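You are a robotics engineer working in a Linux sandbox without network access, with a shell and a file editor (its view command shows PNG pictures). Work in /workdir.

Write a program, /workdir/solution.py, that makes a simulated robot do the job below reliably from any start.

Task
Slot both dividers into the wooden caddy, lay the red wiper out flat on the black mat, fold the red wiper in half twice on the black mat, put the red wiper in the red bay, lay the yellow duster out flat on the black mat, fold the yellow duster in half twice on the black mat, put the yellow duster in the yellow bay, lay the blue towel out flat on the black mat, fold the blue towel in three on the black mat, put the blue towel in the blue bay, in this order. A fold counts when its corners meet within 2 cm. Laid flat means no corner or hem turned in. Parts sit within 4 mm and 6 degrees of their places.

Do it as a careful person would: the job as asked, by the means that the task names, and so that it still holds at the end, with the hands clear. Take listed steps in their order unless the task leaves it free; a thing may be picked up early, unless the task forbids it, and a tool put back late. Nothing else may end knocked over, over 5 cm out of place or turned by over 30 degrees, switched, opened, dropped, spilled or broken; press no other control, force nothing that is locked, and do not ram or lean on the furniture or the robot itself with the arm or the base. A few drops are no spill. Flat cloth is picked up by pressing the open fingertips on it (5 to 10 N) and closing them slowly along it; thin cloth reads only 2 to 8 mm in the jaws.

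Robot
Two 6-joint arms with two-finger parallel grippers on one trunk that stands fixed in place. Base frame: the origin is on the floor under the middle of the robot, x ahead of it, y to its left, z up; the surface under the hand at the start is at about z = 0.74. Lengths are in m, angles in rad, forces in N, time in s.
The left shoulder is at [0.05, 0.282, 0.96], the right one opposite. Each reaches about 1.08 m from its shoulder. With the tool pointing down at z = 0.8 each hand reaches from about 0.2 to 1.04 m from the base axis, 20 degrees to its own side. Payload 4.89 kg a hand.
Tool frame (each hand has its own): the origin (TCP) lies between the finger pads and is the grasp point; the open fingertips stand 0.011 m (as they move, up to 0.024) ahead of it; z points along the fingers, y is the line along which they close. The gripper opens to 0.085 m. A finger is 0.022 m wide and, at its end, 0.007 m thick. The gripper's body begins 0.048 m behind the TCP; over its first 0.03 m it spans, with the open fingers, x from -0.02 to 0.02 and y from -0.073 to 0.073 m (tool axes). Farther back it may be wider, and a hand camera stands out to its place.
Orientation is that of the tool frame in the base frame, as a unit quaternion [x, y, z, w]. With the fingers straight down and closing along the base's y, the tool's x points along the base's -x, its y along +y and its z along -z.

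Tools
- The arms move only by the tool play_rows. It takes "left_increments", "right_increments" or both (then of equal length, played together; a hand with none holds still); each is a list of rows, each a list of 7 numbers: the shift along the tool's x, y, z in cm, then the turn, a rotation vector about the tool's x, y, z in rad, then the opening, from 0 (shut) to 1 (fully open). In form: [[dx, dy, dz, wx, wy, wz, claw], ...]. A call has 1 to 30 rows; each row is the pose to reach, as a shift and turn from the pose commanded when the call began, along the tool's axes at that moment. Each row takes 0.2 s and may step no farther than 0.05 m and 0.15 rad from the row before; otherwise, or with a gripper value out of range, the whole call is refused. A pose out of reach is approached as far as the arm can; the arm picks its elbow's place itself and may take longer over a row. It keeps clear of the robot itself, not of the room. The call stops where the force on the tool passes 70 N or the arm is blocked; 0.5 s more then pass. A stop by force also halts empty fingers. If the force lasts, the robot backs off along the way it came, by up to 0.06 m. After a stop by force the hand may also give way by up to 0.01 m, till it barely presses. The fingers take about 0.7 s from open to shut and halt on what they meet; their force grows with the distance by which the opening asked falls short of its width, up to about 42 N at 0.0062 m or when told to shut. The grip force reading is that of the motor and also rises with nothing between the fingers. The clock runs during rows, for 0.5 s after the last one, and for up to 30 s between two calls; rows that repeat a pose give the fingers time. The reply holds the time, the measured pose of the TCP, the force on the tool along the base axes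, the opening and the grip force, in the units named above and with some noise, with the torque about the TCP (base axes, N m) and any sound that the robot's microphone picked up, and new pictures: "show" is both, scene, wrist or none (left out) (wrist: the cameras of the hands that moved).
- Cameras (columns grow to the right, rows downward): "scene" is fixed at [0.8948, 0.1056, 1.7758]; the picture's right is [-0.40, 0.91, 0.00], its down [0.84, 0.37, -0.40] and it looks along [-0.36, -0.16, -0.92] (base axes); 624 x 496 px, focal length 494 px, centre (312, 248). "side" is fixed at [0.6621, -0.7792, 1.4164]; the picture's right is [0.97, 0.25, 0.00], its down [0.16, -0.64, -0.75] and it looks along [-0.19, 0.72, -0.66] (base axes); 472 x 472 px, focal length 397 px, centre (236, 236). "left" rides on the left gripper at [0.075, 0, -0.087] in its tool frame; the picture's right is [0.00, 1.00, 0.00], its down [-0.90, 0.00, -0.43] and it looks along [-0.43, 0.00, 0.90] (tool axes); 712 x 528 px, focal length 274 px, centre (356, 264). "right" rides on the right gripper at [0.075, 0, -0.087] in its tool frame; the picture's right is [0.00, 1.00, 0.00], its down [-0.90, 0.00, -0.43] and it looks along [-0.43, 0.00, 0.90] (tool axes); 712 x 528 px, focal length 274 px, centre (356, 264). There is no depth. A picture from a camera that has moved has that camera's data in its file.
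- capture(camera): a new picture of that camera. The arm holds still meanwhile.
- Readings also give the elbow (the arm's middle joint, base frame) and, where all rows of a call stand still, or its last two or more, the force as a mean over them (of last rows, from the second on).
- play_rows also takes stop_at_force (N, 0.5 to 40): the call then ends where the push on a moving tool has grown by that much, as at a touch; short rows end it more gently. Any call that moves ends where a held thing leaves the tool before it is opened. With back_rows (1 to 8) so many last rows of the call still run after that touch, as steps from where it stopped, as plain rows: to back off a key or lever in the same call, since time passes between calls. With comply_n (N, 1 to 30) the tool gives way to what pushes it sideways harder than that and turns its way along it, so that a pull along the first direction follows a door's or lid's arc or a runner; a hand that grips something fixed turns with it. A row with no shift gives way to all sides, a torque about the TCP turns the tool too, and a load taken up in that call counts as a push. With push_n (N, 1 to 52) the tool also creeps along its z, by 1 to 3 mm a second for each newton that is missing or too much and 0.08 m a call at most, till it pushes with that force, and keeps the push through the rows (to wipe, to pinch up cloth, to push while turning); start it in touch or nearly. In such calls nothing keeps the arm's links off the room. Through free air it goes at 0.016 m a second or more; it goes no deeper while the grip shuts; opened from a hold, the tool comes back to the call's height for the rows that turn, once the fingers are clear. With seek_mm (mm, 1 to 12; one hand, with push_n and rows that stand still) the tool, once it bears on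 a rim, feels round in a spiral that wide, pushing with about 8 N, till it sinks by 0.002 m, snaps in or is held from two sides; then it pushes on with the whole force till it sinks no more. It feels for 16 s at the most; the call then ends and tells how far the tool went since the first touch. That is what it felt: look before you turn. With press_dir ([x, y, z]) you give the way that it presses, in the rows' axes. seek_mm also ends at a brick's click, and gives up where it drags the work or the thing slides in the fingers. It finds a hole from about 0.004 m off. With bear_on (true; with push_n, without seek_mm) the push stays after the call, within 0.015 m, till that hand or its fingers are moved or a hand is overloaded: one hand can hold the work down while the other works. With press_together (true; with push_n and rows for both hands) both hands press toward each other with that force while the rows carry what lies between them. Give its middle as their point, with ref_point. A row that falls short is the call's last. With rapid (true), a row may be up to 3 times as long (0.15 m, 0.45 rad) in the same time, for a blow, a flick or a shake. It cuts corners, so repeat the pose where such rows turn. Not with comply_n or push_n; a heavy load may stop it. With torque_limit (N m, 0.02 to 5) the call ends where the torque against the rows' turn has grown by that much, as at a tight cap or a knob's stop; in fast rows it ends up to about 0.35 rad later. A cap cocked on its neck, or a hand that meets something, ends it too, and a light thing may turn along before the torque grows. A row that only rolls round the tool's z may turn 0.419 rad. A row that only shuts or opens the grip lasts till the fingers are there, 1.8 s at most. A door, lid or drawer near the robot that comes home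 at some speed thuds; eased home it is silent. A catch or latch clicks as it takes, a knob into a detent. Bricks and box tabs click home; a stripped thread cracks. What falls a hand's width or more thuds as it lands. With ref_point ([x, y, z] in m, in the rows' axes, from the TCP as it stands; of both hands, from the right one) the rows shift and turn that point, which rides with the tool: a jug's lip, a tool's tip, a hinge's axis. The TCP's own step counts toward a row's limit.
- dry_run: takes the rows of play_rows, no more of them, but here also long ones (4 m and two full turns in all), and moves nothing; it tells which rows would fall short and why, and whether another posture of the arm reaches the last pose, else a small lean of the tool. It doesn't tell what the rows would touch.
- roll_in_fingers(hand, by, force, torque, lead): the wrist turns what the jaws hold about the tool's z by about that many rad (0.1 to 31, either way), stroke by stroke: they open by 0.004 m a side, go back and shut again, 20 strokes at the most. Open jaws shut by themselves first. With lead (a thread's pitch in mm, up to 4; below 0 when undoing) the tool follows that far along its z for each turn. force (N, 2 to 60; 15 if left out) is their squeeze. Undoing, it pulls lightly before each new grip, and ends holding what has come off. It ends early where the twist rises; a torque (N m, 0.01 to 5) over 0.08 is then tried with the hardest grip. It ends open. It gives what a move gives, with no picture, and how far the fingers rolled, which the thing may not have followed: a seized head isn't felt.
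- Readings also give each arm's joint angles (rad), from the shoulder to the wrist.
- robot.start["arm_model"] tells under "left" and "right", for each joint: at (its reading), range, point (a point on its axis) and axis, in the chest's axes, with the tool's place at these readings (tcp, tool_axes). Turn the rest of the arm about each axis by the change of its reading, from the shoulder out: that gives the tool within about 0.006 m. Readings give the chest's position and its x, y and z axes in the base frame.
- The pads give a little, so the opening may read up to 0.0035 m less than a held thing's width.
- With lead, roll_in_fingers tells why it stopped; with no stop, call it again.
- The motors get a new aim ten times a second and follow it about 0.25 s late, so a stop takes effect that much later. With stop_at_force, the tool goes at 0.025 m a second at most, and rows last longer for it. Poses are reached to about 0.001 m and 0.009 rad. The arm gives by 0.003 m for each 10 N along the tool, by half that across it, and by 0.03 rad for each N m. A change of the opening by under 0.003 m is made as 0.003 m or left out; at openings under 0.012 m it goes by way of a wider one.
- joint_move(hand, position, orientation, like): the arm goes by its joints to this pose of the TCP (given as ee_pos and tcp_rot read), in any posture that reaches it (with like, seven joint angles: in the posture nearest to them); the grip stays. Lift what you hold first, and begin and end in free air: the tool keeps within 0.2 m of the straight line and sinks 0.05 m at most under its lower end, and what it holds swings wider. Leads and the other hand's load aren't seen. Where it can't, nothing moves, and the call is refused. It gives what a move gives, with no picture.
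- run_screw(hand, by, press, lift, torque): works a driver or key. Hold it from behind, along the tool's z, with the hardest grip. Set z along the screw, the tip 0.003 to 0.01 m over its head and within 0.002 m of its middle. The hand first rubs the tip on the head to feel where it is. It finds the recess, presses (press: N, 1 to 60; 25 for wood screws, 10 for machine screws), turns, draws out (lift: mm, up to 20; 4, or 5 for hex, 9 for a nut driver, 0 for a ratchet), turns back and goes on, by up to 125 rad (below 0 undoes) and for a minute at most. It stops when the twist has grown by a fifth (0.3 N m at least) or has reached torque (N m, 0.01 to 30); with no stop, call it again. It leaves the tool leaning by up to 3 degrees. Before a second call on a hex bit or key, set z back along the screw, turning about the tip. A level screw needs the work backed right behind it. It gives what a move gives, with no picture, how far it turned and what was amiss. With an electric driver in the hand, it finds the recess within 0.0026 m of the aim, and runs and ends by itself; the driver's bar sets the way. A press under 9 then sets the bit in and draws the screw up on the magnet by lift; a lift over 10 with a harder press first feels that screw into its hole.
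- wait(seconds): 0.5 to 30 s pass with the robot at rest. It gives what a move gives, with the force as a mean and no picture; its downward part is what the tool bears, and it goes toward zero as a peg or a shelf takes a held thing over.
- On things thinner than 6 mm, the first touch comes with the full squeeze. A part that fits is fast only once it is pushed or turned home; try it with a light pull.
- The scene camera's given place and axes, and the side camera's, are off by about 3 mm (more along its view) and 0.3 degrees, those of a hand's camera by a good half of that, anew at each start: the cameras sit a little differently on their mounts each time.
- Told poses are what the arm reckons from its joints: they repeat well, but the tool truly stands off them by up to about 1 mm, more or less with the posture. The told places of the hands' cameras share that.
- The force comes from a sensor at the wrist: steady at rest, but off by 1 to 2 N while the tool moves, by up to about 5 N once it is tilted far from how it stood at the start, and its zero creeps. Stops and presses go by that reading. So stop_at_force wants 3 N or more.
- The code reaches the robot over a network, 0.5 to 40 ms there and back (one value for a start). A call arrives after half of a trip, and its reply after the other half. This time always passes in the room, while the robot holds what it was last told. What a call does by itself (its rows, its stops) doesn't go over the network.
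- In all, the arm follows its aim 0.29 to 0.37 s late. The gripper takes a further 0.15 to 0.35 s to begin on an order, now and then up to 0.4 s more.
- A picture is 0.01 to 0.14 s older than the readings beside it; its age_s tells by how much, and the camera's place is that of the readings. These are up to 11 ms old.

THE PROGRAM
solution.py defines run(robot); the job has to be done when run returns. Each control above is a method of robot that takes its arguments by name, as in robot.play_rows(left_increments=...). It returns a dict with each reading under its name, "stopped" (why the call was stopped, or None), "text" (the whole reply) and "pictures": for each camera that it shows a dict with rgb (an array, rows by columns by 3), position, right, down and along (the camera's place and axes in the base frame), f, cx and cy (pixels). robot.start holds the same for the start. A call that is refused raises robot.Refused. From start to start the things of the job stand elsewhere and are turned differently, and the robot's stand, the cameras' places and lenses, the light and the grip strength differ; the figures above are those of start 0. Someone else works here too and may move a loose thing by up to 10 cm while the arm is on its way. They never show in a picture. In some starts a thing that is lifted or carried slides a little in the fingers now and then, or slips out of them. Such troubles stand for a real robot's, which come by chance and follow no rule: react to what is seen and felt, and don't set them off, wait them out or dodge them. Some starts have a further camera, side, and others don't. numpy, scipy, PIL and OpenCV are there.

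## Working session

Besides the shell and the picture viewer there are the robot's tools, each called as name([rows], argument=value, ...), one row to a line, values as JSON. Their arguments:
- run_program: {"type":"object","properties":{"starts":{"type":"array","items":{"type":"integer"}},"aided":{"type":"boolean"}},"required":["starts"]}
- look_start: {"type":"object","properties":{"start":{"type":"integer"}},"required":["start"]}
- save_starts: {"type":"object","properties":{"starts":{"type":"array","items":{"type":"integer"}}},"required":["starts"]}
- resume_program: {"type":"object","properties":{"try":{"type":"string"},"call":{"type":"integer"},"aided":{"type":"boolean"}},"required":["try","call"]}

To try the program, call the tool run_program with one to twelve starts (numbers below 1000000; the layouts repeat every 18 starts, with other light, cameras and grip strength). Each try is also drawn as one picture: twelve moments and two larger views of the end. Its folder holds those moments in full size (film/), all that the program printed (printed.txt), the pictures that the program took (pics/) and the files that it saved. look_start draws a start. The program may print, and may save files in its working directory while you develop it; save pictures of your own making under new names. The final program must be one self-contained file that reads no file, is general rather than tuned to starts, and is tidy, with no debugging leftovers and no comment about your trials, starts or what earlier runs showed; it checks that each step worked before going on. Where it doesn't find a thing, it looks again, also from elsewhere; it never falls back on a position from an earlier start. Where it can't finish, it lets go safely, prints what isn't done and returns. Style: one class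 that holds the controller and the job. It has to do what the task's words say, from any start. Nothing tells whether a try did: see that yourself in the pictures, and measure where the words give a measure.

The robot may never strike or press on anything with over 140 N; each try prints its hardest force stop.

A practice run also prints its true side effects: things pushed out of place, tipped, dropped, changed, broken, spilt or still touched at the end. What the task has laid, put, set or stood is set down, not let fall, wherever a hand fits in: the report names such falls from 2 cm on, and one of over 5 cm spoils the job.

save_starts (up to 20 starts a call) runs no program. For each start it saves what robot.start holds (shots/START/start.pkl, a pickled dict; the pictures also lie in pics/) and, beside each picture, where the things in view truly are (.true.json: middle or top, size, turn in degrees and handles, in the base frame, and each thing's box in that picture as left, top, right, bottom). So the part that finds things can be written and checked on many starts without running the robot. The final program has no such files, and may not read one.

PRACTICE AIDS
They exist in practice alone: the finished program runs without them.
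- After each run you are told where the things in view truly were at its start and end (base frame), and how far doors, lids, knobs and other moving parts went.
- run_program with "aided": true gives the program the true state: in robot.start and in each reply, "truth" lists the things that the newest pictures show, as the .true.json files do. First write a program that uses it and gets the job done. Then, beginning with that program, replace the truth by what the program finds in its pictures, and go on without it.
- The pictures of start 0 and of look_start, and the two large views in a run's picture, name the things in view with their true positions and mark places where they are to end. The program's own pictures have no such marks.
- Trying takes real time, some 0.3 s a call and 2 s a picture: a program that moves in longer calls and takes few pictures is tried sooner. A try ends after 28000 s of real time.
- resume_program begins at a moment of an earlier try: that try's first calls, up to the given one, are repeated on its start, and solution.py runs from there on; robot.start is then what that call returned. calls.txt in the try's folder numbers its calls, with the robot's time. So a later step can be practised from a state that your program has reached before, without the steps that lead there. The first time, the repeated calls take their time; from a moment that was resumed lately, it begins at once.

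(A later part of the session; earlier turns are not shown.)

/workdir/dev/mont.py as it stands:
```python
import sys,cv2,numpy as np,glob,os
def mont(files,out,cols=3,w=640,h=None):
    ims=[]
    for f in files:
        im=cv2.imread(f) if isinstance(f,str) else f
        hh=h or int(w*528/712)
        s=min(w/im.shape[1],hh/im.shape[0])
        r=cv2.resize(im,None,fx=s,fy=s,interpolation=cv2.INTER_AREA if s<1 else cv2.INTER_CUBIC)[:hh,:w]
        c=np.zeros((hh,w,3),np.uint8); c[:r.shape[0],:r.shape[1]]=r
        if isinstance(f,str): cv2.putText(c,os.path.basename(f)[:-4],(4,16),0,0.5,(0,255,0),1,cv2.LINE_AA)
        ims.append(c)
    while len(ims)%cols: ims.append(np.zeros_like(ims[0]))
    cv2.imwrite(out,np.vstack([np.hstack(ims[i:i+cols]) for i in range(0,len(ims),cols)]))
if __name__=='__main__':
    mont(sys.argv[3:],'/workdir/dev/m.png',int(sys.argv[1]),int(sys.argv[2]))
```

run_program(starts=[0,1,2,3,4,5], aided=true)

```text
start 0: the program ran to its end; ended at 31 s after 13 calls; force stops 0; side effects: none; picture: runs/004_start0/film.png
truly, at the start (base frame, m): long divider middle [0.747, -0.226, 0.772], turned -93.0 degrees; short divider middle [0.707, -0.224, 0.772], turned -93.0 degrees; red wiper middle [0.679, 0.157, 0.757], its own corners [[0.66, 0.254, 0.741], [0.626, 0.16, 0.741], [0.69, 0.133, 0.756], [0.663, 0.202, 0.76]], 22% lying open; black mat top [0.412, 0.125, 0.744], turned -90.0 degrees; red bay top [0.372, -0.155, 0.746], turned -90.0 degrees; yellow duster middle [0.84, 0.041, 0.757], its own corners [[0.856, 0.148, 0.744], [0.843, 0.069, 0.741], [0.777, -0.064, 0.741], [0.908, 0.047, 0.741]], 27% lying open; yellow bay top [0.562, -0.155, 0.746], turned -90.0 degrees; blue towel middle [0.606, 0.414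, 0.757], its own corners [[0.647, 0.501, 0.741], [0.653, 0.398, 0.741], [0.601, 0.326, 0.741], [0.5, 0.364, 0.741]], 27% lying open; blue bay top [0.467, -0.31, 0.746], turned -90.0 degrees; wooden caddy middle [0.467, -0.225, 0.762], turned -90.0 degrees; divider rest middle [0.727, -0.225, 0.752], turned -93.0 degrees; red scrap tray middle [0.627, 0.565, 0.756], turned -90.0 degrees
truly, at the end (base frame, m): long divider middle [0.747, -0.226, 0.772], turned -93.0 degrees; short divider middle [0.707, -0.224, 0.772], turned -93.0 degrees; red wiper middle [0.414, 0.269, 0.753], its own corners [[0.411, 0.418, 0.75], [0.444, 0.308, 0.742], [0.406, 0.109, 0.745], [0.482, 0.239, 0.745]], 36% lying open; black mat top [0.412, 0.125, 0.744], turned -90.0 degrees; red bay top [0.372, -0.155, 0.746], turned -90.0 degrees; yellow duster middle [0.84, 0.041, 0.757], its own corners [[0.856, 0.148, 0.744], [0.843, 0.069, 0.741], [0.777, -0.064, 0.741], [0.908, 0.047, 0.741]], 27% lying open; yellow bay top [0.562, -0.155, 0.746], turned -90.0 degrees; blue towel middle [0.606, 0.414, 0.757], its own corners [[0.647, 0.501, 0.741], [0.653, 0.398, 0.741], [0.601, 0.326, 0.741], [0.5, 0.364, 0.741]], 27% lying open; blue bay top [0.467, -0.31, 0.746], turned -90.0 degrees; wooden caddy middle [0.467, -0.225, 0.762], turned -90.0 degrees; short stitching lock middle [0.622, -0.54, 0.748], turned -96.0 degrees; red scrap tray middle [0.627, 0.565, 0.756], turned -90.0 degrees; long stitching lock middle [0.622, -0.59, 0.748], turned -90.0 degrees; medium stitching lock middle [0.622, -0.64, 0.748], turned -84.0 degrees
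    {'name': 'red wiper', 'centre': [0.679, 0.157, 0.757], 'top_z': 0.79, 'own_corners': [[0.66, 0.254, 0.741], [0.626, 0.16, 0.741], [0.69, 0.133, 0.756], [0.663, 0.202, 0.76]], 'lies_open': 0.22}
[2.4 real 1.4] right [ 0.4005 -0.4498  1.0495] err [ 0.5  0.2 -0.5] 0.004 F [-0.5, 0.1, -0.5] open 0.0852 g 0.0 stop None
[5.2 real 1.5] left [0.6638 0.2341 0.8205] err [-0.  -0.3  0.5] 0.005 F [-0.6, 0.5, 0.0] open 0.03 g 0.1 stop None
[6.3 real 1.9] left [0.6638 0.2344 0.7724] err [-0.   0.   0.4] 0.006 F [-0.6, 0.1, 0.4] open 0.03 g 0.2 stop None
[7.7 real 2.3] left [0.6641 0.2342 0.7658] err [ 0.3 -0.2 20.8] 0.004 F [-0.4, 0.1, 1.9] open 0.03 g 0.5 stop stopped in row 4 (left hand): the force on the tool changed by as much as was asked; the commanded pose now lies on the row's line, as far along as the tool got
[16.4 real 20.0] left [0.6645 0.234  0.7661] err [ 0.4 -0.2  0.3] 0.005 F [0.3, 1.2, 6.9] open 0.0044 g 7.2 stop None
[19.1 real 7.4] left [0.6644 0.2341 1.1421] err [-0.1  0.1 -4. ] 0.004 F [-0.8, -0.3, -0.5] open 0.0044 g 6.9 stop None
[21.6 real 4.9] left [0.412  0.0049 1.1301] err [ 0.  -0.1 -3.9] 0.004 F [-0.1, 0.5, -0.6] open 0.0044 g 6.1 stop None
cap 1 side  real 0.8
    {'name': 'red wiper', 'centre': [0.407, -0.037, 1.016], 'top_z': 1.122, 'own_corners': [[0.413, 0.028, 1.114], [0.422, 0.024, 1.018], [0.388, -0.044, 0.857], [0.464, -0.006, 0.956]], 'lies_open': 0.12}
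[26.1 real 10.6] left [0.4113 0.3957 0.7713] err [-0.7  0.7 -2.7] 0.003 F [-0.1, -0.1, 0.0] open 0.0044 g 6.4 stop None
cap 2 side  real 0.6
    {'name': 'red wiper', 'centre': [0.414, 0.269, 0.754], 'top_z': 0.783, 'own_corners': [[0.412, 0.418, 0.755], [0.444, 0.308, 0.742], [0.406, 0.109, 0.745], [0.481, 0.239, 0.745]], 'lies_open': 0.34}
[27.5 real 1.9] left [0.4113 0.3956 0.7713] err [-0.7  0.6 -2.7] 0.003 F [-0.4, -0.4, 0.1] open 0.0344 g 0.1 stop None
[31.4 real 2.8] left [0.4921 0.2253 0.9059] err [-0.1  0.3 -3.3] 0.002 F [-0.9, -0.1, 0.0] open 0.0848 g 0.2 stop None
cap 3 left  real 0.7
    {'name': 'red wiper', 'centre': [0.414, 0.269, 0.753], 'top_z': 0.783, 'own_corners': [[0.411, 0.418, 0.75], [0.444, 0.308, 0.742], [0.406, 0.109, 0.745], [0.482, 0.239, 0.745]], 'lies_open': 0.36}

start 1: the program ran to its end; ended at 33 s after 13 calls; force stops 0; side effects: none; picture: runs/004_start1/film.png
truly, at the start (base frame, m): long divider middle [0.806, -0.235, 0.772], turned -95.0 degrees; short divider middle [0.766, -0.232, 0.772], turned -95.0 degrees; red wiper middle [0.73, -0.007, 0.757], its own corners [[0.682, 0.086, 0.741], [0.691, -0.011, 0.741], [0.792, -0.046, 0.741], [0.757, 0.059, 0.741]], 25% lying open; black mat top [0.462, 0.025, 0.744], turned -90.0 degrees; red bay top [0.422, -0.255, 0.746], turned -90.0 degrees; yellow duster middle [0.959, 0.036, 0.754], its own corners [[0.949, 0.148, 0.745], [0.959, 0.052, 0.741], [0.945, -0.09, 0.741], [1.03, 0.049, 0.741]], 26% lying open; yellow bay top [0.612, -0.255, 0.746], turned -90.0 degrees; blue towel middle [0.72, 0.284, 0.754], its own corners [[0.732, 0.382, 0.741], [0.773, 0.289, 0.741], [0.73, 0.195, 0.741], [0.595, 0.231, 0.741]], 33% lying open; blue bay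 top [0.517, -0.41, 0.746], turned -90.0 degrees; wooden caddy middle [0.517, -0.325, 0.762], turned -90.0 degrees; divider rest middle [0.786, -0.234, 0.752], turned -95.0 degrees
truly, at the end (base frame, m): long divider middle [0.806, -0.235, 0.772], turned -95.0 degrees; short divider middle [0.766, -0.232, 0.772], turned -95.0 degrees; red wiper middle [0.47, 0.187, 0.75], its own corners [[0.461, 0.29, 0.774], [0.422, 0.153, 0.745], [0.41, 0.021, 0.749], [0.478, 0.209, 0.741]], 45% lying open; black mat top [0.462, 0.025, 0.744], turned -90.0 degrees; red bay top [0.422, -0.255, 0.746], turned -90.0 degrees; yellow duster middle [0.959, 0.036, 0.754], its own corners [[0.949, 0.148, 0.745], [0.959, 0.052, 0.741], [0.945, -0.09, 0.741], [1.03, 0.049, 0.741]], 26% lying open; yellow bay top [0.612, -0.255, 0.746], turned -90.0 degrees; blue towel middle [0.72, 0.284, 0.754], its own corners [[0.732, 0.382, 0.741], [0.773, 0.289, 0.741], [0.73, 0.195, 0.741], [0.595, 0.231, 0.741]], 33% lying open; blue bay top [0.517, -0.41, 0.746], turned -90.0 degrees; wooden caddy middle [0.517, -0.325, 0.762], turned -90.0 degrees; red scrap tray middle [0.677, 0.465, 0.756], turned -90.0 degrees; short stitching lock middle [0.672, -0.64, 0.748], turned -96.0 degrees
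    {'name': 'red wiper', 'centre': [0.73, -0.007, 0.757], 'top_z': 0.791, 'own_corners': [[0.682, 0.086, 0.741], [0.691, -0.011, 0.741], [0.792, -0.046, 0.741], [0.757, 0.059, 0.741]], 'lies_open': 0.25}
[2.3 real 1.2] right [ 0.3998 -0.4494  1.0496] err [-0.2  0.6 -0.4] 0.007 F [0.2, -0.1, 0.2] open 0.0851 g 0.0 stop None
[4.8 real 1.3] left [0.6905 0.0677 0.8201] err [-0.7 -0.5  0.1] 0.004 F [-0.7, 0.1, 0.0] open 0.0295 g 0.1 stop None
[5.9 real 1.0] left [0.6907 0.0681 0.7721] err [-0.5 -0.1  0.1] 0.004 F [0.1, 0.1, 0.5] open 0.0295 g 0.0 stop None
[7.2 real 2.6] left [0.6912 0.0675 0.7661] err [ 0.  -0.7 21.1] 0.002 F [-0.1, 0.1, 1.0] open 0.0301 g 0.2 stop stopped in row 4 (left hand): the force on the tool changed by as much as was asked; the commanded pose now lies on the row's line, as far along as the tool got
[15.7 real 15.7] left [0.691  0.0673 0.7664] err [-0.2 -0.2  0.3] 0.007 F [0.8, 0.9, 5.9] open 0.004 g 3.8 stop None
[18.4 real 7.1] left [0.6905 0.0668 1.1435] err [-0.5 -0.5 -2.9] 0.007 F [-0.1, 0.2, -0.6] open 0.0023 g 24.1 stop None
[23.2 real 10.5] left [ 0.4611 -0.0947  1.1304] err [-0.9  0.3 -3.6] 0.010 F [0.2, 0.3, -0.2] open 0.0023 g 23.3 stop None
cap 1 side  real 0.8
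    {'name': 'red wiper', 'centre': [0.456, -0.07, 0.955], 'top_z': 1.116, 'own_corners': [[0.46, -0.113, 1.116], [0.414, -0.073, 0.888], [0.424, -0.122, 0.795], [0.412, -0.051, 0.92]], 'lies_open': 0.11}
[27.8 real 11.1] left [0.4623 0.2967 0.7721] err [ 0.3  1.7 -1.9] 0.003 F [0.2, -0.2, 0.2] open 0.0023 g 23.4 stop None
cap 2 side  real 0.6
    {'name': 'red wiper', 'centre': [0.467, 0.187, 0.75], 'top_z': 0.77, 'own_corners': [[0.461, 0.278, 0.758], [0.422, 0.152, 0.745], [0.412, 0.019, 0.749], [0.477, 0.209, 0.741]], 'lies_open': 0.44}
[29.1 real 2.6] left [0.4623 0.2968 0.7721] err [ 0.3  1.8 -1.9] 0.003 F [-0.1, -0.7, 0.1] open 0.0344 g 0.1 stop None
[32.9 real 5.0] left [0.5417 0.1258 0.9064] err [-0.5  0.8 -2.8] 0.007 F [-0.5, -0.6, 0.5] open 0.0851 g 0.1 stop None
cap 3 left  real 0.8
    {'name': 'red wiper', 'centre': [0.47, 0.187, 0.75], 'top_z': 0.774, 'own_corners': [[0.461, 0.29, 0.774], [0.422, 0.153, 0.745], [0.41, 0.021, 0.749], [0.478, 0.209, 0.741]], 'lies_open': 0.45}

start 2: the program ran to its end; ended at 29 s after 13 calls; force stops 0; side effects: none; picture: runs/004_start2/film.png
truly, at the start (base frame, m): long divider middle [0.865, -0.258, 0.772], turned -88.0 degrees; short divider middle [0.825, -0.259, 0.772], turned -88.0 degrees; red wiper middle [0.769, 0.092, 0.758], its own corners [[0.74, 0.187, 0.756], [0.711, 0.093, 0.741], [0.817, 0.056, 0.741], [0.773, 0.172, 0.741]], 27% lying open; black mat top [0.512, 0.075, 0.744], turned -90.0 degrees; red bay top [0.472, -0.205, 0.746], turned -90.0 degrees; yellow duster middle [0.967, 0.114, 0.754], its own corners [[0.963, 0.228, 0.741], [0.952, 0.137, 0.74], [0.959, -0.035, 0.741], [0.984, 0.149, 0.75]], 25% lying open; yellow bay top [0.662, -0.205, 0.746],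 turned -90.0 degrees; blue towel middle [0.684, 0.349, 0.756], its own corners [[0.716, 0.425, 0.741], [0.714, 0.32, 0.741], [0.681, 0.248, 0.741], [0.562, 0.387, 0.742]], 35% lying open; blue bay top [0.567, -0.36, 0.746], turned -90.0 degrees; wooden caddy middle [0.567, -0.275, 0.762], turned -90.0 degrees; red scrap tray middle [0.727, 0.515, 0.756], turned -90.0 degrees; divider rest middle [0.845, -0.259, 0.752], turned -88.0 degrees; blue impeller middle [0.677, 0.64, 0.758], turned -78.0 degrees
truly, at the end (base frame, m): long divider middle [0.865, -0.258, 0.772], turned -88.0 degrees; short divider middle [0.825, -0.259, 0.772], turned -88.0 degrees; red wiper middle [0.534, 0.224, 0.751], its own corners [[0.488, 0.341, 0.751], [0.529, 0.217, 0.745], [0.508, 0.1, 0.746], [0.541, 0.241, 0.745]], 39% lying open; black mat top [0.512, 0.075, 0.744], turned -90.0 degrees; red bay top [0.472, -0.205, 0.746], turned -90.0 degrees; yellow duster middle [0.967, 0.114, 0.754], its own corners [[0.963, 0.228, 0.741], [0.952, 0.137, 0.74], [0.959, -0.035, 0.741], [0.984, 0.149, 0.75]], 25% lying open; yellow bay top [0.662, -0.205, 0.746], turned -90.0 degrees; blue towel middle [0.684, 0.349, 0.756], its own corners [[0.716, 0.425, 0.741], [0.714, 0.32, 0.741], [0.681, 0.248, 0.741], [0.562, 0.387, 0.742]], 35% lying open; blue bay top [0.567, -0.36, 0.746], turned -90.0 degrees; wooden caddy middle [0.567, -0.275, 0.762], turned -90.0 degrees; red scrap tray middle [0.727, 0.515, 0.756], turned -90.0 degrees
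    {'name': 'red wiper', 'centre': [0.769, 0.092, 0.758], 'top_z': 0.79, 'own_corners': [[0.74, 0.187, 0.756], [0.711, 0.093, 0.741], [0.817, 0.056, 0.741], [0.773, 0.172, 0.741]], 'lies_open': 0.27}
[2.1 real 1.3] right [ 0.4    -0.4496  1.0495] err [ 0.   0.4 -0.5] 0.004 F [0.2, 0.6, -0.1] open 0.0853 g 0.1 stop None
[4.8 real 1.4] left [0.7452 0.1678 0.8198] err [-0.6 -0.1 -0.2] 0.006 F [-0.3, 0.5, 0.5] open 0.0296 g 0.1 stop None
[5.9 real 1.6] left [0.7457 0.1678 0.7723] err [-0.1 -0.1  0.3] 0.005 F [0.0, 0.2, 1.2] open 0.0296 g 0.0 stop None
[7.2 real 3.3] left [0.7458 0.1676 0.7672] err [-0.  -0.3 22.2] 0.004 F [0.0, 0.0, 2.6] open 0.0299 g 0.1 stop stopped in row 4 (left hand): the force on the tool changed by as much as was asked; the commanded pose now lies on the row's line, as far along as the tool got
[15.2 real 20.4] left [0.7459 0.1674 0.7673] err [ 0.1 -0.2  0.1] 0.006 F [-1.4, 0.7, 6.8] open 0.0054 g 4.9 stop None
[17.9 real 8.0] left [0.7451 0.1667 1.1438] err [-0.8 -0.7 -3.5] 0.003 F [-0.8, 0.3, -0.1] open 0.0031 g 26.6 stop None
[20.6 real 6.6] left [ 0.5124 -0.0456  1.1303] err [ 0.4 -0.6 -3.7] 0.004 F [0.2, 0.5, -0.6] open 0.0031 g 26.5 stop None
cap 1 side  real 0.7
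    {'name': 'red wiper', 'centre': [0.534, -0.053, 0.977], 'top_z': 1.12, 'own_corners': [[0.492, -0.051, 1.098], [0.533, -0.021, 0.925], [0.487, -0.061, 0.813], [0.511, -0.015, 0.922]], 'lies_open': 0.11}
[25.1 real 10.7] left [0.5112 0.3453 0.7718] err [-0.8  0.3 -2.2] 0.005 F [0.1, -0.9, 3.0] open 0.0031 g 27.0 stop None
cap 2 side  real 0.6
    {'name': 'red wiper', 'centre': [0.533, 0.224, 0.75], 'top_z': 0.771, 'own_corners': [[0.492, 0.335, 0.747], [0.529, 0.217, 0.745], [0.508, 0.1, 0.746], [0.541, 0.241, 0.745]], 'lies_open': 0.38}
[26.6 real 3.1] left [0.5113 0.3453 0.771 ] err [-0.7  0.3 -3. ] 0.007 F [0.1, 0.1, 0.3] open 0.034 g 0.1 stop None
[28.9 real 2.5] left [0.591  0.1751 0.9057] err [-1.2  0.1 -3.5] 0.009 F [-0.4, -0.1, -0.2] open 0.0853 g 0.1 stop None
cap 3 left  real 0.7
    {'name': 'red wiper', 'centre': [0.534, 0.224, 0.751], 'top_z': 0.77, 'own_corners': [[0.488, 0.341, 0.751], [0.529, 0.217, 0.745], [0.508, 0.1, 0.746], [0.541, 0.241, 0.745]], 'lies_open': 0.39}

start 3: the program ran to its end; ended at 26 s after 13 calls; force stops 0; side effects: none; picture: runs/004_start3/film.png
truly, at the start (base frame, m): long divider middle [0.759, -0.328, 0.772], turned -72.0 degrees; short divider middle [0.721, -0.34, 0.772], turned -72.0 degrees; red wiper middle [0.678, 0.01, 0.754], its own corners [[0.61, 0.095, 0.741], [0.616, 0.013, 0.741], [0.701, -0.025, 0.741], [0.677, 0.074, 0.745]], 30% lying open; black mat top [0.412, 0.025, 0.744], turned -90.0 degrees; red bay top [0.372, -0.255, 0.746], turned -90.0 degrees; yellow duster middle [0.821, 0.035, 0.753], its own corners [[0.815, 0.149, 0.743], [0.803, 0.058, 0.74], [0.768, -0.093, 0.741], [0.904, 0.06, 0.741]], 32% lying open; yellow bay top [0.562, -0.255, 0.746],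 turned -90.0 degrees; blue towel middle [0.629, 0.283, 0.758], its own corners [[0.653, 0.384, 0.741], [0.683, 0.272, 0.741], [0.654, 0.191, 0.741], [0.504, 0.235, 0.741]], 33% lying open; blue bay top [0.467, -0.41, 0.746], turned -90.0 degrees; wooden caddy middle [0.467, -0.325, 0.762], turned -90.0 degrees; divider rest middle [0.74, -0.334, 0.752], turned -72.0 degrees; red scrap tray middle [0.627, 0.465, 0.756], turned -90.0 degrees
truly, at the end (base frame, m): long divider middle [0.759, -0.328, 0.772], turned -72.0 degrees; short divider middle [0.721, -0.34, 0.772], turned -72.0 degrees; red wiper middle [0.678, 0.01, 0.754], its own corners [[0.61, 0.095, 0.741], [0.616, 0.013, 0.741], [0.701, -0.025, 0.741], [0.677, 0.074, 0.745]], 30% lying open; black mat top [0.412, 0.025, 0.744], turned -90.0 degrees; red bay top [0.372, -0.255, 0.746], turned -90.0 degrees; yellow duster middle [0.821, 0.035, 0.753], its own corners [[0.815, 0.149, 0.743], [0.803, 0.058, 0.74], [0.768, -0.093, 0.741], [0.904, 0.06, 0.741]], 32% lying open; yellow bay top [0.562, -0.255, 0.746], turned -90.0 degrees; blue towel middle [0.418, 0.146, 0.752], its own corners [[0.44, 0.14, 0.745], [0.45, 0.016, 0.745], [0.32, 0.191, 0.745], [0.42, 0.315, 0.741]], 61% lying open; blue bay top [0.467, -0.41, 0.746], turned -90.0 degrees; wooden caddy middle [0.467, -0.325, 0.762], turned -90.0 degrees; red scrap tray middle [0.627, 0.465, 0.756], turned -90.0 degrees; short stitching lock middle [0.622, -0.64, 0.748], turned -96.0 degrees; long stitching lock middle [0.622, -0.69, 0.748], turned -90.0 degrees
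    {'name': 'blue towel', 'centre': [0.629, 0.283, 0.758], 'top_z': 0.79, 'own_corners': [[0.653, 0.384, 0.741], [0.683, 0.272, 0.741], [0.654, 0.191, 0.741], [0.504, 0.235, 0.741]], 'lies_open': 0.33}
[2.1 real 1.2] right [ 0.3997 -0.4498  1.0498] err [-0.3  0.2 -0.2] 0.004 F [1.0, 1.1, 0.6] open 0.0851 g 0.1 stop None
[4.2 real 1.1] left [0.5225 0.242  0.8196] err [-0.2 -0.2 -0.4] 0.005 F [0.0, 0.5, 0.3] open 0.0304 g 0.1 stop None
[5.3 real 1.0] left [0.5227 0.2419 0.7721] err [ 0.  -0.3  0.1] 0.005 F [-0.3, 0.0, 0.3] open 0.0304 g 0.1 stop None
[6.6 real 2.4] left [0.5229 0.2418 0.7648] err [ 0.2 -0.4 19.8] 0.004 F [0.1, 0.5, 1.4] open 0.0304 g 0.0 stop stopped in row 4 (left hand): the force on the tool changed by as much as was asked; the commanded pose now lies on the row's line, as far along as the tool got
[9.5 real 5.4] left [0.5234 0.2417 0.7652] err [ 0.5 -0.1  0.4] 0.007 F [1.2, 0.4, 5.3] open 0.0028 g 28.5 stop None
[12.2 real 6.8] left [0.523  0.2405 1.1427] err [-0.4 -1.2 -2.5] 0.004 F [0.1, 0.1, -0.1] open 0.0028 g 29.2 stop None
[15.8 real 10.3] left [ 0.4119 -0.0955  1.1306] err [-0.1 -0.5 -3.4] 0.009 F [1.2, -0.5, -0.1] open 0.0028 g 28.8 stop None
cap 1 side  real 0.8
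    {'name': 'blue towel', 'centre': [0.419, -0.123, 0.965], 'top_z': 1.12, 'own_corners': [[0.402, -0.097, 0.892], [0.442, -0.153, 0.803], [0.403, -0.123, 0.898], [0.412, -0.081, 1.105]], 'lies_open': 0.18}
[20.4 real 11.7] left [0.4113 0.2952 0.7721] err [-0.7  0.2 -1.9] 0.005 F [0.0, 0.6, 0.6] open 0.0028 g 28.8 stop None
cap 2 side  real 0.8
    {'name': 'blue towel', 'centre': [0.419, 0.147, 0.753], 'top_z': 0.787, 'own_corners': [[0.441, 0.141, 0.747], [0.45, 0.016, 0.745], [0.321, 0.192, 0.746], [0.412, 0.309, 0.745]], 'lies_open': 0.59}
[21.9 real 2.2] left [0.4116 0.2953 0.7716] err [-0.4  0.3 -2.4] 0.005 F [-0.4, 0.4, 0.7] open 0.0336 g 0.0 stop None
[25.8 real 2.4] left [0.4922 0.1244 0.9066] err [-0.  -0.6 -2.6] 0.007 F [0.5, 0.7, 1.6] open 0.0851 g 0.1 stop None
cap 3 left  real 0.9
    {'name': 'blue towel', 'centre': [0.418, 0.146, 0.752], 'top_z': 0.786, 'own_corners': [[0.44, 0.14, 0.745], [0.45, 0.016, 0.745], [0.32, 0.191, 0.745], [0.42, 0.315, 0.741]], 'lies_open': 0.61}

start 4: the program ran to its end; ended at 27 s after 13 calls; force stops 0; side effects: none; picture: runs/004_start4/film.png
truly, at the start (base frame, m): long divider middle [0.807, -0.296, 0.772], turned -84.0 degrees; short divider middle [0.767, -0.3, 0.772], turned -84.0 degrees; red wiper middle [0.713, 0.046, 0.756], its own corners [[0.658, 0.137, 0.741], [0.666, 0.048, 0.741], [0.756, 0.022, 0.741], [0.737, 0.111, 0.743]], 22% lying open; black mat top [0.462, 0.025, 0.744], turned -90.0 degrees; red bay top [0.422, -0.255, 0.746], turned -90.0 degrees; yellow duster middle [0.926, 0.032, 0.754], its own corners [[0.902, 0.147, 0.741], [0.901, 0.059, 0.741], [0.915, -0.089, 0.741], [1.004, 0.055, 0.741]], 30% lying open; yellow bay top [0.612, -0.255, 0.746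], turned -90.0 degrees; blue towel middle [0.677, 0.297, 0.757], its own corners [[0.746, 0.383, 0.741], [0.731, 0.27, 0.741], [0.674, 0.212, 0.741], [0.557, 0.255, 0.741]], 30% lying open; blue bay top [0.517, -0.41, 0.746], turned -90.0 degrees; divider rest middle [0.787, -0.298, 0.752], turned -84.0 degrees; wooden caddy middle [0.517, -0.325, 0.762], turned -90.0 degrees; short stitching lock middle [0.672, -0.64, 0.748], turned -96.0 degrees; long stitching lock middle [0.802, -0.64, 0.748], turned -87.0 degrees; long stitching lock middle [0.672, -0.69, 0.748], turned -90.0 degrees; medium stitching lock middle [0.802, -0.69, 0.748], turned -93.0 degrees
truly, at the end (base frame, m): long divider middle [0.807, -0.296, 0.772], turned -84.0 degrees; short divider middle [0.767, -0.3, 0.772], turned -84.0 degrees; red wiper middle [0.713, 0.046, 0.756], its own corners [[0.658, 0.137, 0.741], [0.666, 0.048, 0.741], [0.756, 0.022, 0.741], [0.737, 0.111, 0.743]], 22% lying open; black mat top [0.462, 0.025, 0.744], turned -90.0 degrees; red bay top [0.422, -0.255, 0.746], turned -90.0 degrees; yellow duster middle [0.926, 0.032, 0.754], its own corners [[0.902, 0.147, 0.741], [0.901, 0.059, 0.741], [0.915, -0.089, 0.741], [1.004, 0.055, 0.741]], 30% lying open; yellow bay top [0.612, -0.255, 0.746], turned -90.0 degrees; blue towel middle [0.673, 0.296, 0.757], its own corners [[0.75, 0.382, 0.741], [0.73, 0.27, 0.741], [0.674, 0.212, 0.741], [0.547, 0.258, 0.741]], 32% lying open; blue bay top [0.517, -0.41, 0.746], turned -90.0 degrees; wooden caddy middle [0.517, -0.325, 0.762], turned -90.0 degrees; red scrap tray middle [0.677, 0.465, 0.756], turned -90.0 degrees; short stitching lock middle [0.672, -0.64, 0.748], turned -96.0 degrees
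    {'name': 'blue towel', 'centre': [0.677, 0.297, 0.757], 'top_z': 0.788, 'own_corners': [[0.746, 0.383, 0.741], [0.731, 0.27, 0.741], [0.674, 0.212, 0.741], [0.557, 0.255, 0.741]], 'lies_open': 0.3}
[2.4 real 1.3] right [ 0.4001 -0.4499  1.0497] err [ 0.1  0.1 -0.3] 0.004 F [-0.4, -0.2, -0.1] open 0.0851 g 0.0 stop None
[4.7 real 1.2] left [0.5761 0.2616 0.8201] err [ 0.2 -0.   0.1] 0.008 F [0.0, -0.1, 0.2] open 0.0301 g 0.1 stop None
[5.8 real 0.6] left [0.5765 0.2619 0.7727] err [0.6 0.3 0.7] 0.008 F [0.4, 0.2, 0.5] open 0.0301 g 0.1 stop None
[7.1 real 2.0] left [0.5764 0.2615 0.7652] err [ 0.5 -0.1 20.2] 0.006 F [0.4, -0.2, 2.1] open 0.0301 g 0.1 stop stopped in row 4 (left hand): the force on the tool changed by as much as was asked; the commanded pose now lies on the row's line, as far along as the tool got
[11.4 real 7.3] left [0.5767 0.2615 0.7654] err [0.3 0.  0.2] 0.008 F [-0.8, 0.2, 8.0] open 0.0 g 32.4 stop None
[14.1 real 3.2] left [0.5756 0.262  1.1425] err [-1.1  0.5 -2.9] 0.003 F [0.5, -0.1, -0.3] open 0.0 g 32.1 stop None
[16.9 real 1.6] left [ 0.4601 -0.0948  1.1307] err [-1.9  0.2 -3.3] 0.003 F [0.3, 0.0, -0.1] open 0.0 g 32.2 stop None
cap 1 side  real 0.7
    {'name': 'blue towel', 'centre': [0.673, 0.296, 0.757], 'top_z': 0.788, 'own_corners': [[0.75, 0.382, 0.741], [0.73, 0.27, 0.741], [0.674, 0.212, 0.741], [0.547, 0.258, 0.741]], 'lies_open': 0.32}
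[21.4 real 2.6] left [0.4611 0.2952 0.7716] err [-0.9  0.2 -2.4] 0.004 F [0.1, -0.3, -0.3] open 0.0 g 32.3 stop None
cap 2 side  real 0.5
    {'name': 'blue towel', 'centre': [0.673, 0.296, 0.757], 'top_z': 0.788, 'own_corners': [[0.75, 0.382, 0.741], [0.73, 0.27, 0.741], [0.674, 0.212, 0.741], [0.547, 0.258, 0.741]], 'lies_open': 0.32}
[22.9 real 0.9] left [0.4611 0.2952 0.7716] err [-0.9  0.2 -2.4] 0.004 F [0.2, -0.3, -0.3] open 0.0339 g 0.1 stop None
[26.8 real 2.4] left [0.5411 0.125  0.9069] err [-1.1  0.  -2.3] 0.005 F [-0.7, -0.1, -0.3] open 0.0848 g 0.0 stop None
cap 3 left  real 0.7
    {'name': 'blue towel', 'centre': [0.673, 0.296, 0.757], 'top_z': 0.788, 'own_corners': [[0.75, 0.382, 0.741], [0.73, 0.27, 0.741], [0.674, 0.212, 0.741], [0.547, 0.258, 0.741]], 'lies_open': 0.32}

start 5: the program ran to its end; ended at 25 s after 13 calls; force stops 0; side effects: none; picture: runs/004_start5/film.png
truly, at the start (base frame, m): long divider middle [0.761, -0.22, 0.772], turned -88.0 degrees; short divider middle [0.721, -0.221, 0.772], turned -88.0 degrees; red wiper middle [0.653, 0.142, 0.754], its own corners [[0.596, 0.221, 0.741], [0.612, 0.161, 0.741], [0.692, 0.138, 0.763], [0.605, 0.202, 0.748]], 25% lying open; black mat top [0.412, 0.125, 0.744], turned -90.0 degrees; red bay top [0.372, -0.155, 0.746], turned -90.0 degrees; yellow duster middle [0.87, 0.131, 0.754], its own corners [[0.867, 0.245, 0.743], [0.844, 0.157, 0.74], [0.877, -0.004, 0.741], [0.867, 0.17, 0.76]], 21% lying open; yellow bay top [0.562, -0.155, 0.746], turned -90.0 degrees; blue towel middle [0.619, 0.416, 0.759], its own corners [[0.63, 0.484, 0.744], [0.669, 0.4, 0.741], [0.603, 0.33, 0.741], [0.506, 0.376, 0.741]], 27% lying open; blue bay top [0.467,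 -0.31, 0.746], turned -90.0 degrees; divider rest middle [0.741, -0.221, 0.752], turned -88.0 degrees; wooden caddy middle [0.467, -0.225, 0.762], turned -90.0 degrees; red scrap tray middle [0.627, 0.565, 0.756], turned -90.0 degrees
truly, at the end (base frame, m): long divider middle [0.761, -0.22, 0.772], turned -88.0 degrees; short divider middle [0.721, -0.221, 0.772], turned -88.0 degrees; red wiper middle [0.653, 0.142, 0.754], its own corners [[0.596, 0.221, 0.741], [0.612, 0.161, 0.741], [0.692, 0.138, 0.763], [0.605, 0.202, 0.748]], 25% lying open; black mat top [0.412, 0.125, 0.744], turned -90.0 degrees; red bay top [0.372, -0.155, 0.746], turned -90.0 degrees; yellow duster middle [0.87, 0.131, 0.754], its own corners [[0.867, 0.245, 0.743], [0.844, 0.157, 0.74], [0.877, -0.004, 0.741], [0.867, 0.17, 0.76]], 21% lying open; yellow bay top [0.562, -0.155, 0.746], turned -90.0 degrees; blue towel middle [0.429, 0.243, 0.755], its own corners [[0.439, 0.166, 0.753], [0.46, 0.104, 0.745], [0.383, 0.207, 0.745], [0.404, 0.398, 0.741]], 33% lying open; blue bay top [0.467, -0.31, 0.746], turned -90.0 degrees; wooden caddy middle [0.467, -0.225, 0.762], turned -90.0 degrees; short stitching lock middle [0.622, -0.54, 0.748], turned -96.0 degrees; red scrap tray middle [0.627, 0.565, 0.756], turned -90.0 degrees; long stitching lock middle [0.622, -0.59, 0.748], turned -90.0 degrees; medium stitching lock middle [0.622, -0.64, 0.748], turned -84.0 degrees
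    {'name': 'blue towel', 'centre': [0.619, 0.416, 0.759], 'top_z': 0.791, 'own_corners': [[0.63, 0.484, 0.744], [0.669, 0.4, 0.741], [0.603, 0.33, 0.741], [0.506, 0.376, 0.741]], 'lies_open': 0.27}
[2.6 real 1.3] right [ 0.4    -0.4501  1.0499] err [ 0.  -0.1 -0.1] 0.004 F [0.2, -0.3, 0.3] open 0.0853 g 0.0 stop None
[4.9 real 1.3] left [0.525  0.3822 0.82  ] err [ 0.1 -0.5  0. ] 0.006 F [0.7, -0.3, -0.4] open 0.03 g 0.1 stop None
[6.0 real 1.0] left [0.5256 0.382  0.7718] err [ 0.7 -0.7 -0.2] 0.006 F [0.2, 0.0, -0.1] open 0.03 g 0.0 stop None
[7.3 real 2.5] left [0.5257 0.3821 0.7652] err [ 0.8 -0.6 20.2] 0.004 F [0.2, 0.1, 1.1] open 0.03 g 0.2 stop stopped in row 4 (left hand): the force on the tool changed by as much as was asked; the commanded pose now lies on the row's line, as far along as the tool got
[11.4 real 6.9] left [0.5258 0.3825 0.7655] err [0.1 0.4 0.3] 0.006 F [-1.4, -0.5, 8.6] open 0.0008 g 38.5 stop None
[14.1 real 5.3] left [0.526  0.3825 1.1431] err [ 0.2  0.  -2.4] 0.000 F [-0.2, -0.5, -0.7] open 0.0004 g 38.4 stop None
[16.8 real 4.3] left [0.4133 0.0045 1.1322] err [ 1.3 -0.5 -1.8] 0.003 F [0.1, -0.3, -0.6] open 0.0004 g 38.3 stop None
cap 1 side  real 0.8
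    {'name': 'blue towel', 'centre': [0.424, -0.004, 0.945], 'top_z': 1.111, 'own_corners': [[0.436, -0.024, 0.871], [0.441, -0.012, 0.779], [0.388, -0.023, 0.888], [0.403, 0.024, 1.095]], 'lies_open': 0.16}
[21.4 real 8.5] left [0.4114 0.3945 0.7716] err [-0.6 -0.5 -2.4] 0.005 F [0.4, -0.2, 0.2] open 0.0 g 39.1 stop None
cap 2 side  real 0.5
    {'name': 'blue towel', 'centre': [0.429, 0.243, 0.755], 'top_z': 0.773, 'own_corners': [[0.439, 0.166, 0.753], [0.46, 0.104, 0.745], [0.383, 0.207, 0.745], [0.406, 0.399, 0.741]], 'lies_open': 0.33}
[22.9 real 2.1] left [0.4114 0.3944 0.7716] err [-0.6 -0.6 -2.4] 0.003 F [0.5, 0.0, -0.2] open 0.034 g 0.1 stop None
[25.2 real 2.3] left [0.4923 0.2255 0.9068] err [ 0.1  0.5 -2.4] 0.006 F [0.7, 0.5, -0.1] open 0.0853 g 0.1 stop None
cap 3 left  real 0.8
    {'name': 'blue towel', 'centre': [0.429, 0.243, 0.755], 'top_z': 0.772, 'own_corners': [[0.439, 0.166, 0.753], [0.46, 0.104, 0.745], [0.383, 0.207, 0.745], [0.404, 0.398, 0.741]], 'lies_open': 0.33}
```

```bash
ls /workdir/runs
```

```text
002_start0
003_start0
004_start0
004_start1
004_start2
004_start3
004_start4
004_start5
```

```bash
cd /workdir; python3 dev/mont.py 3 600 $(for s in 0 1 2 3 5; do ls runs/004_start$s/pics/*left.png | tail -1; done)
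```

```text
(no output)
```

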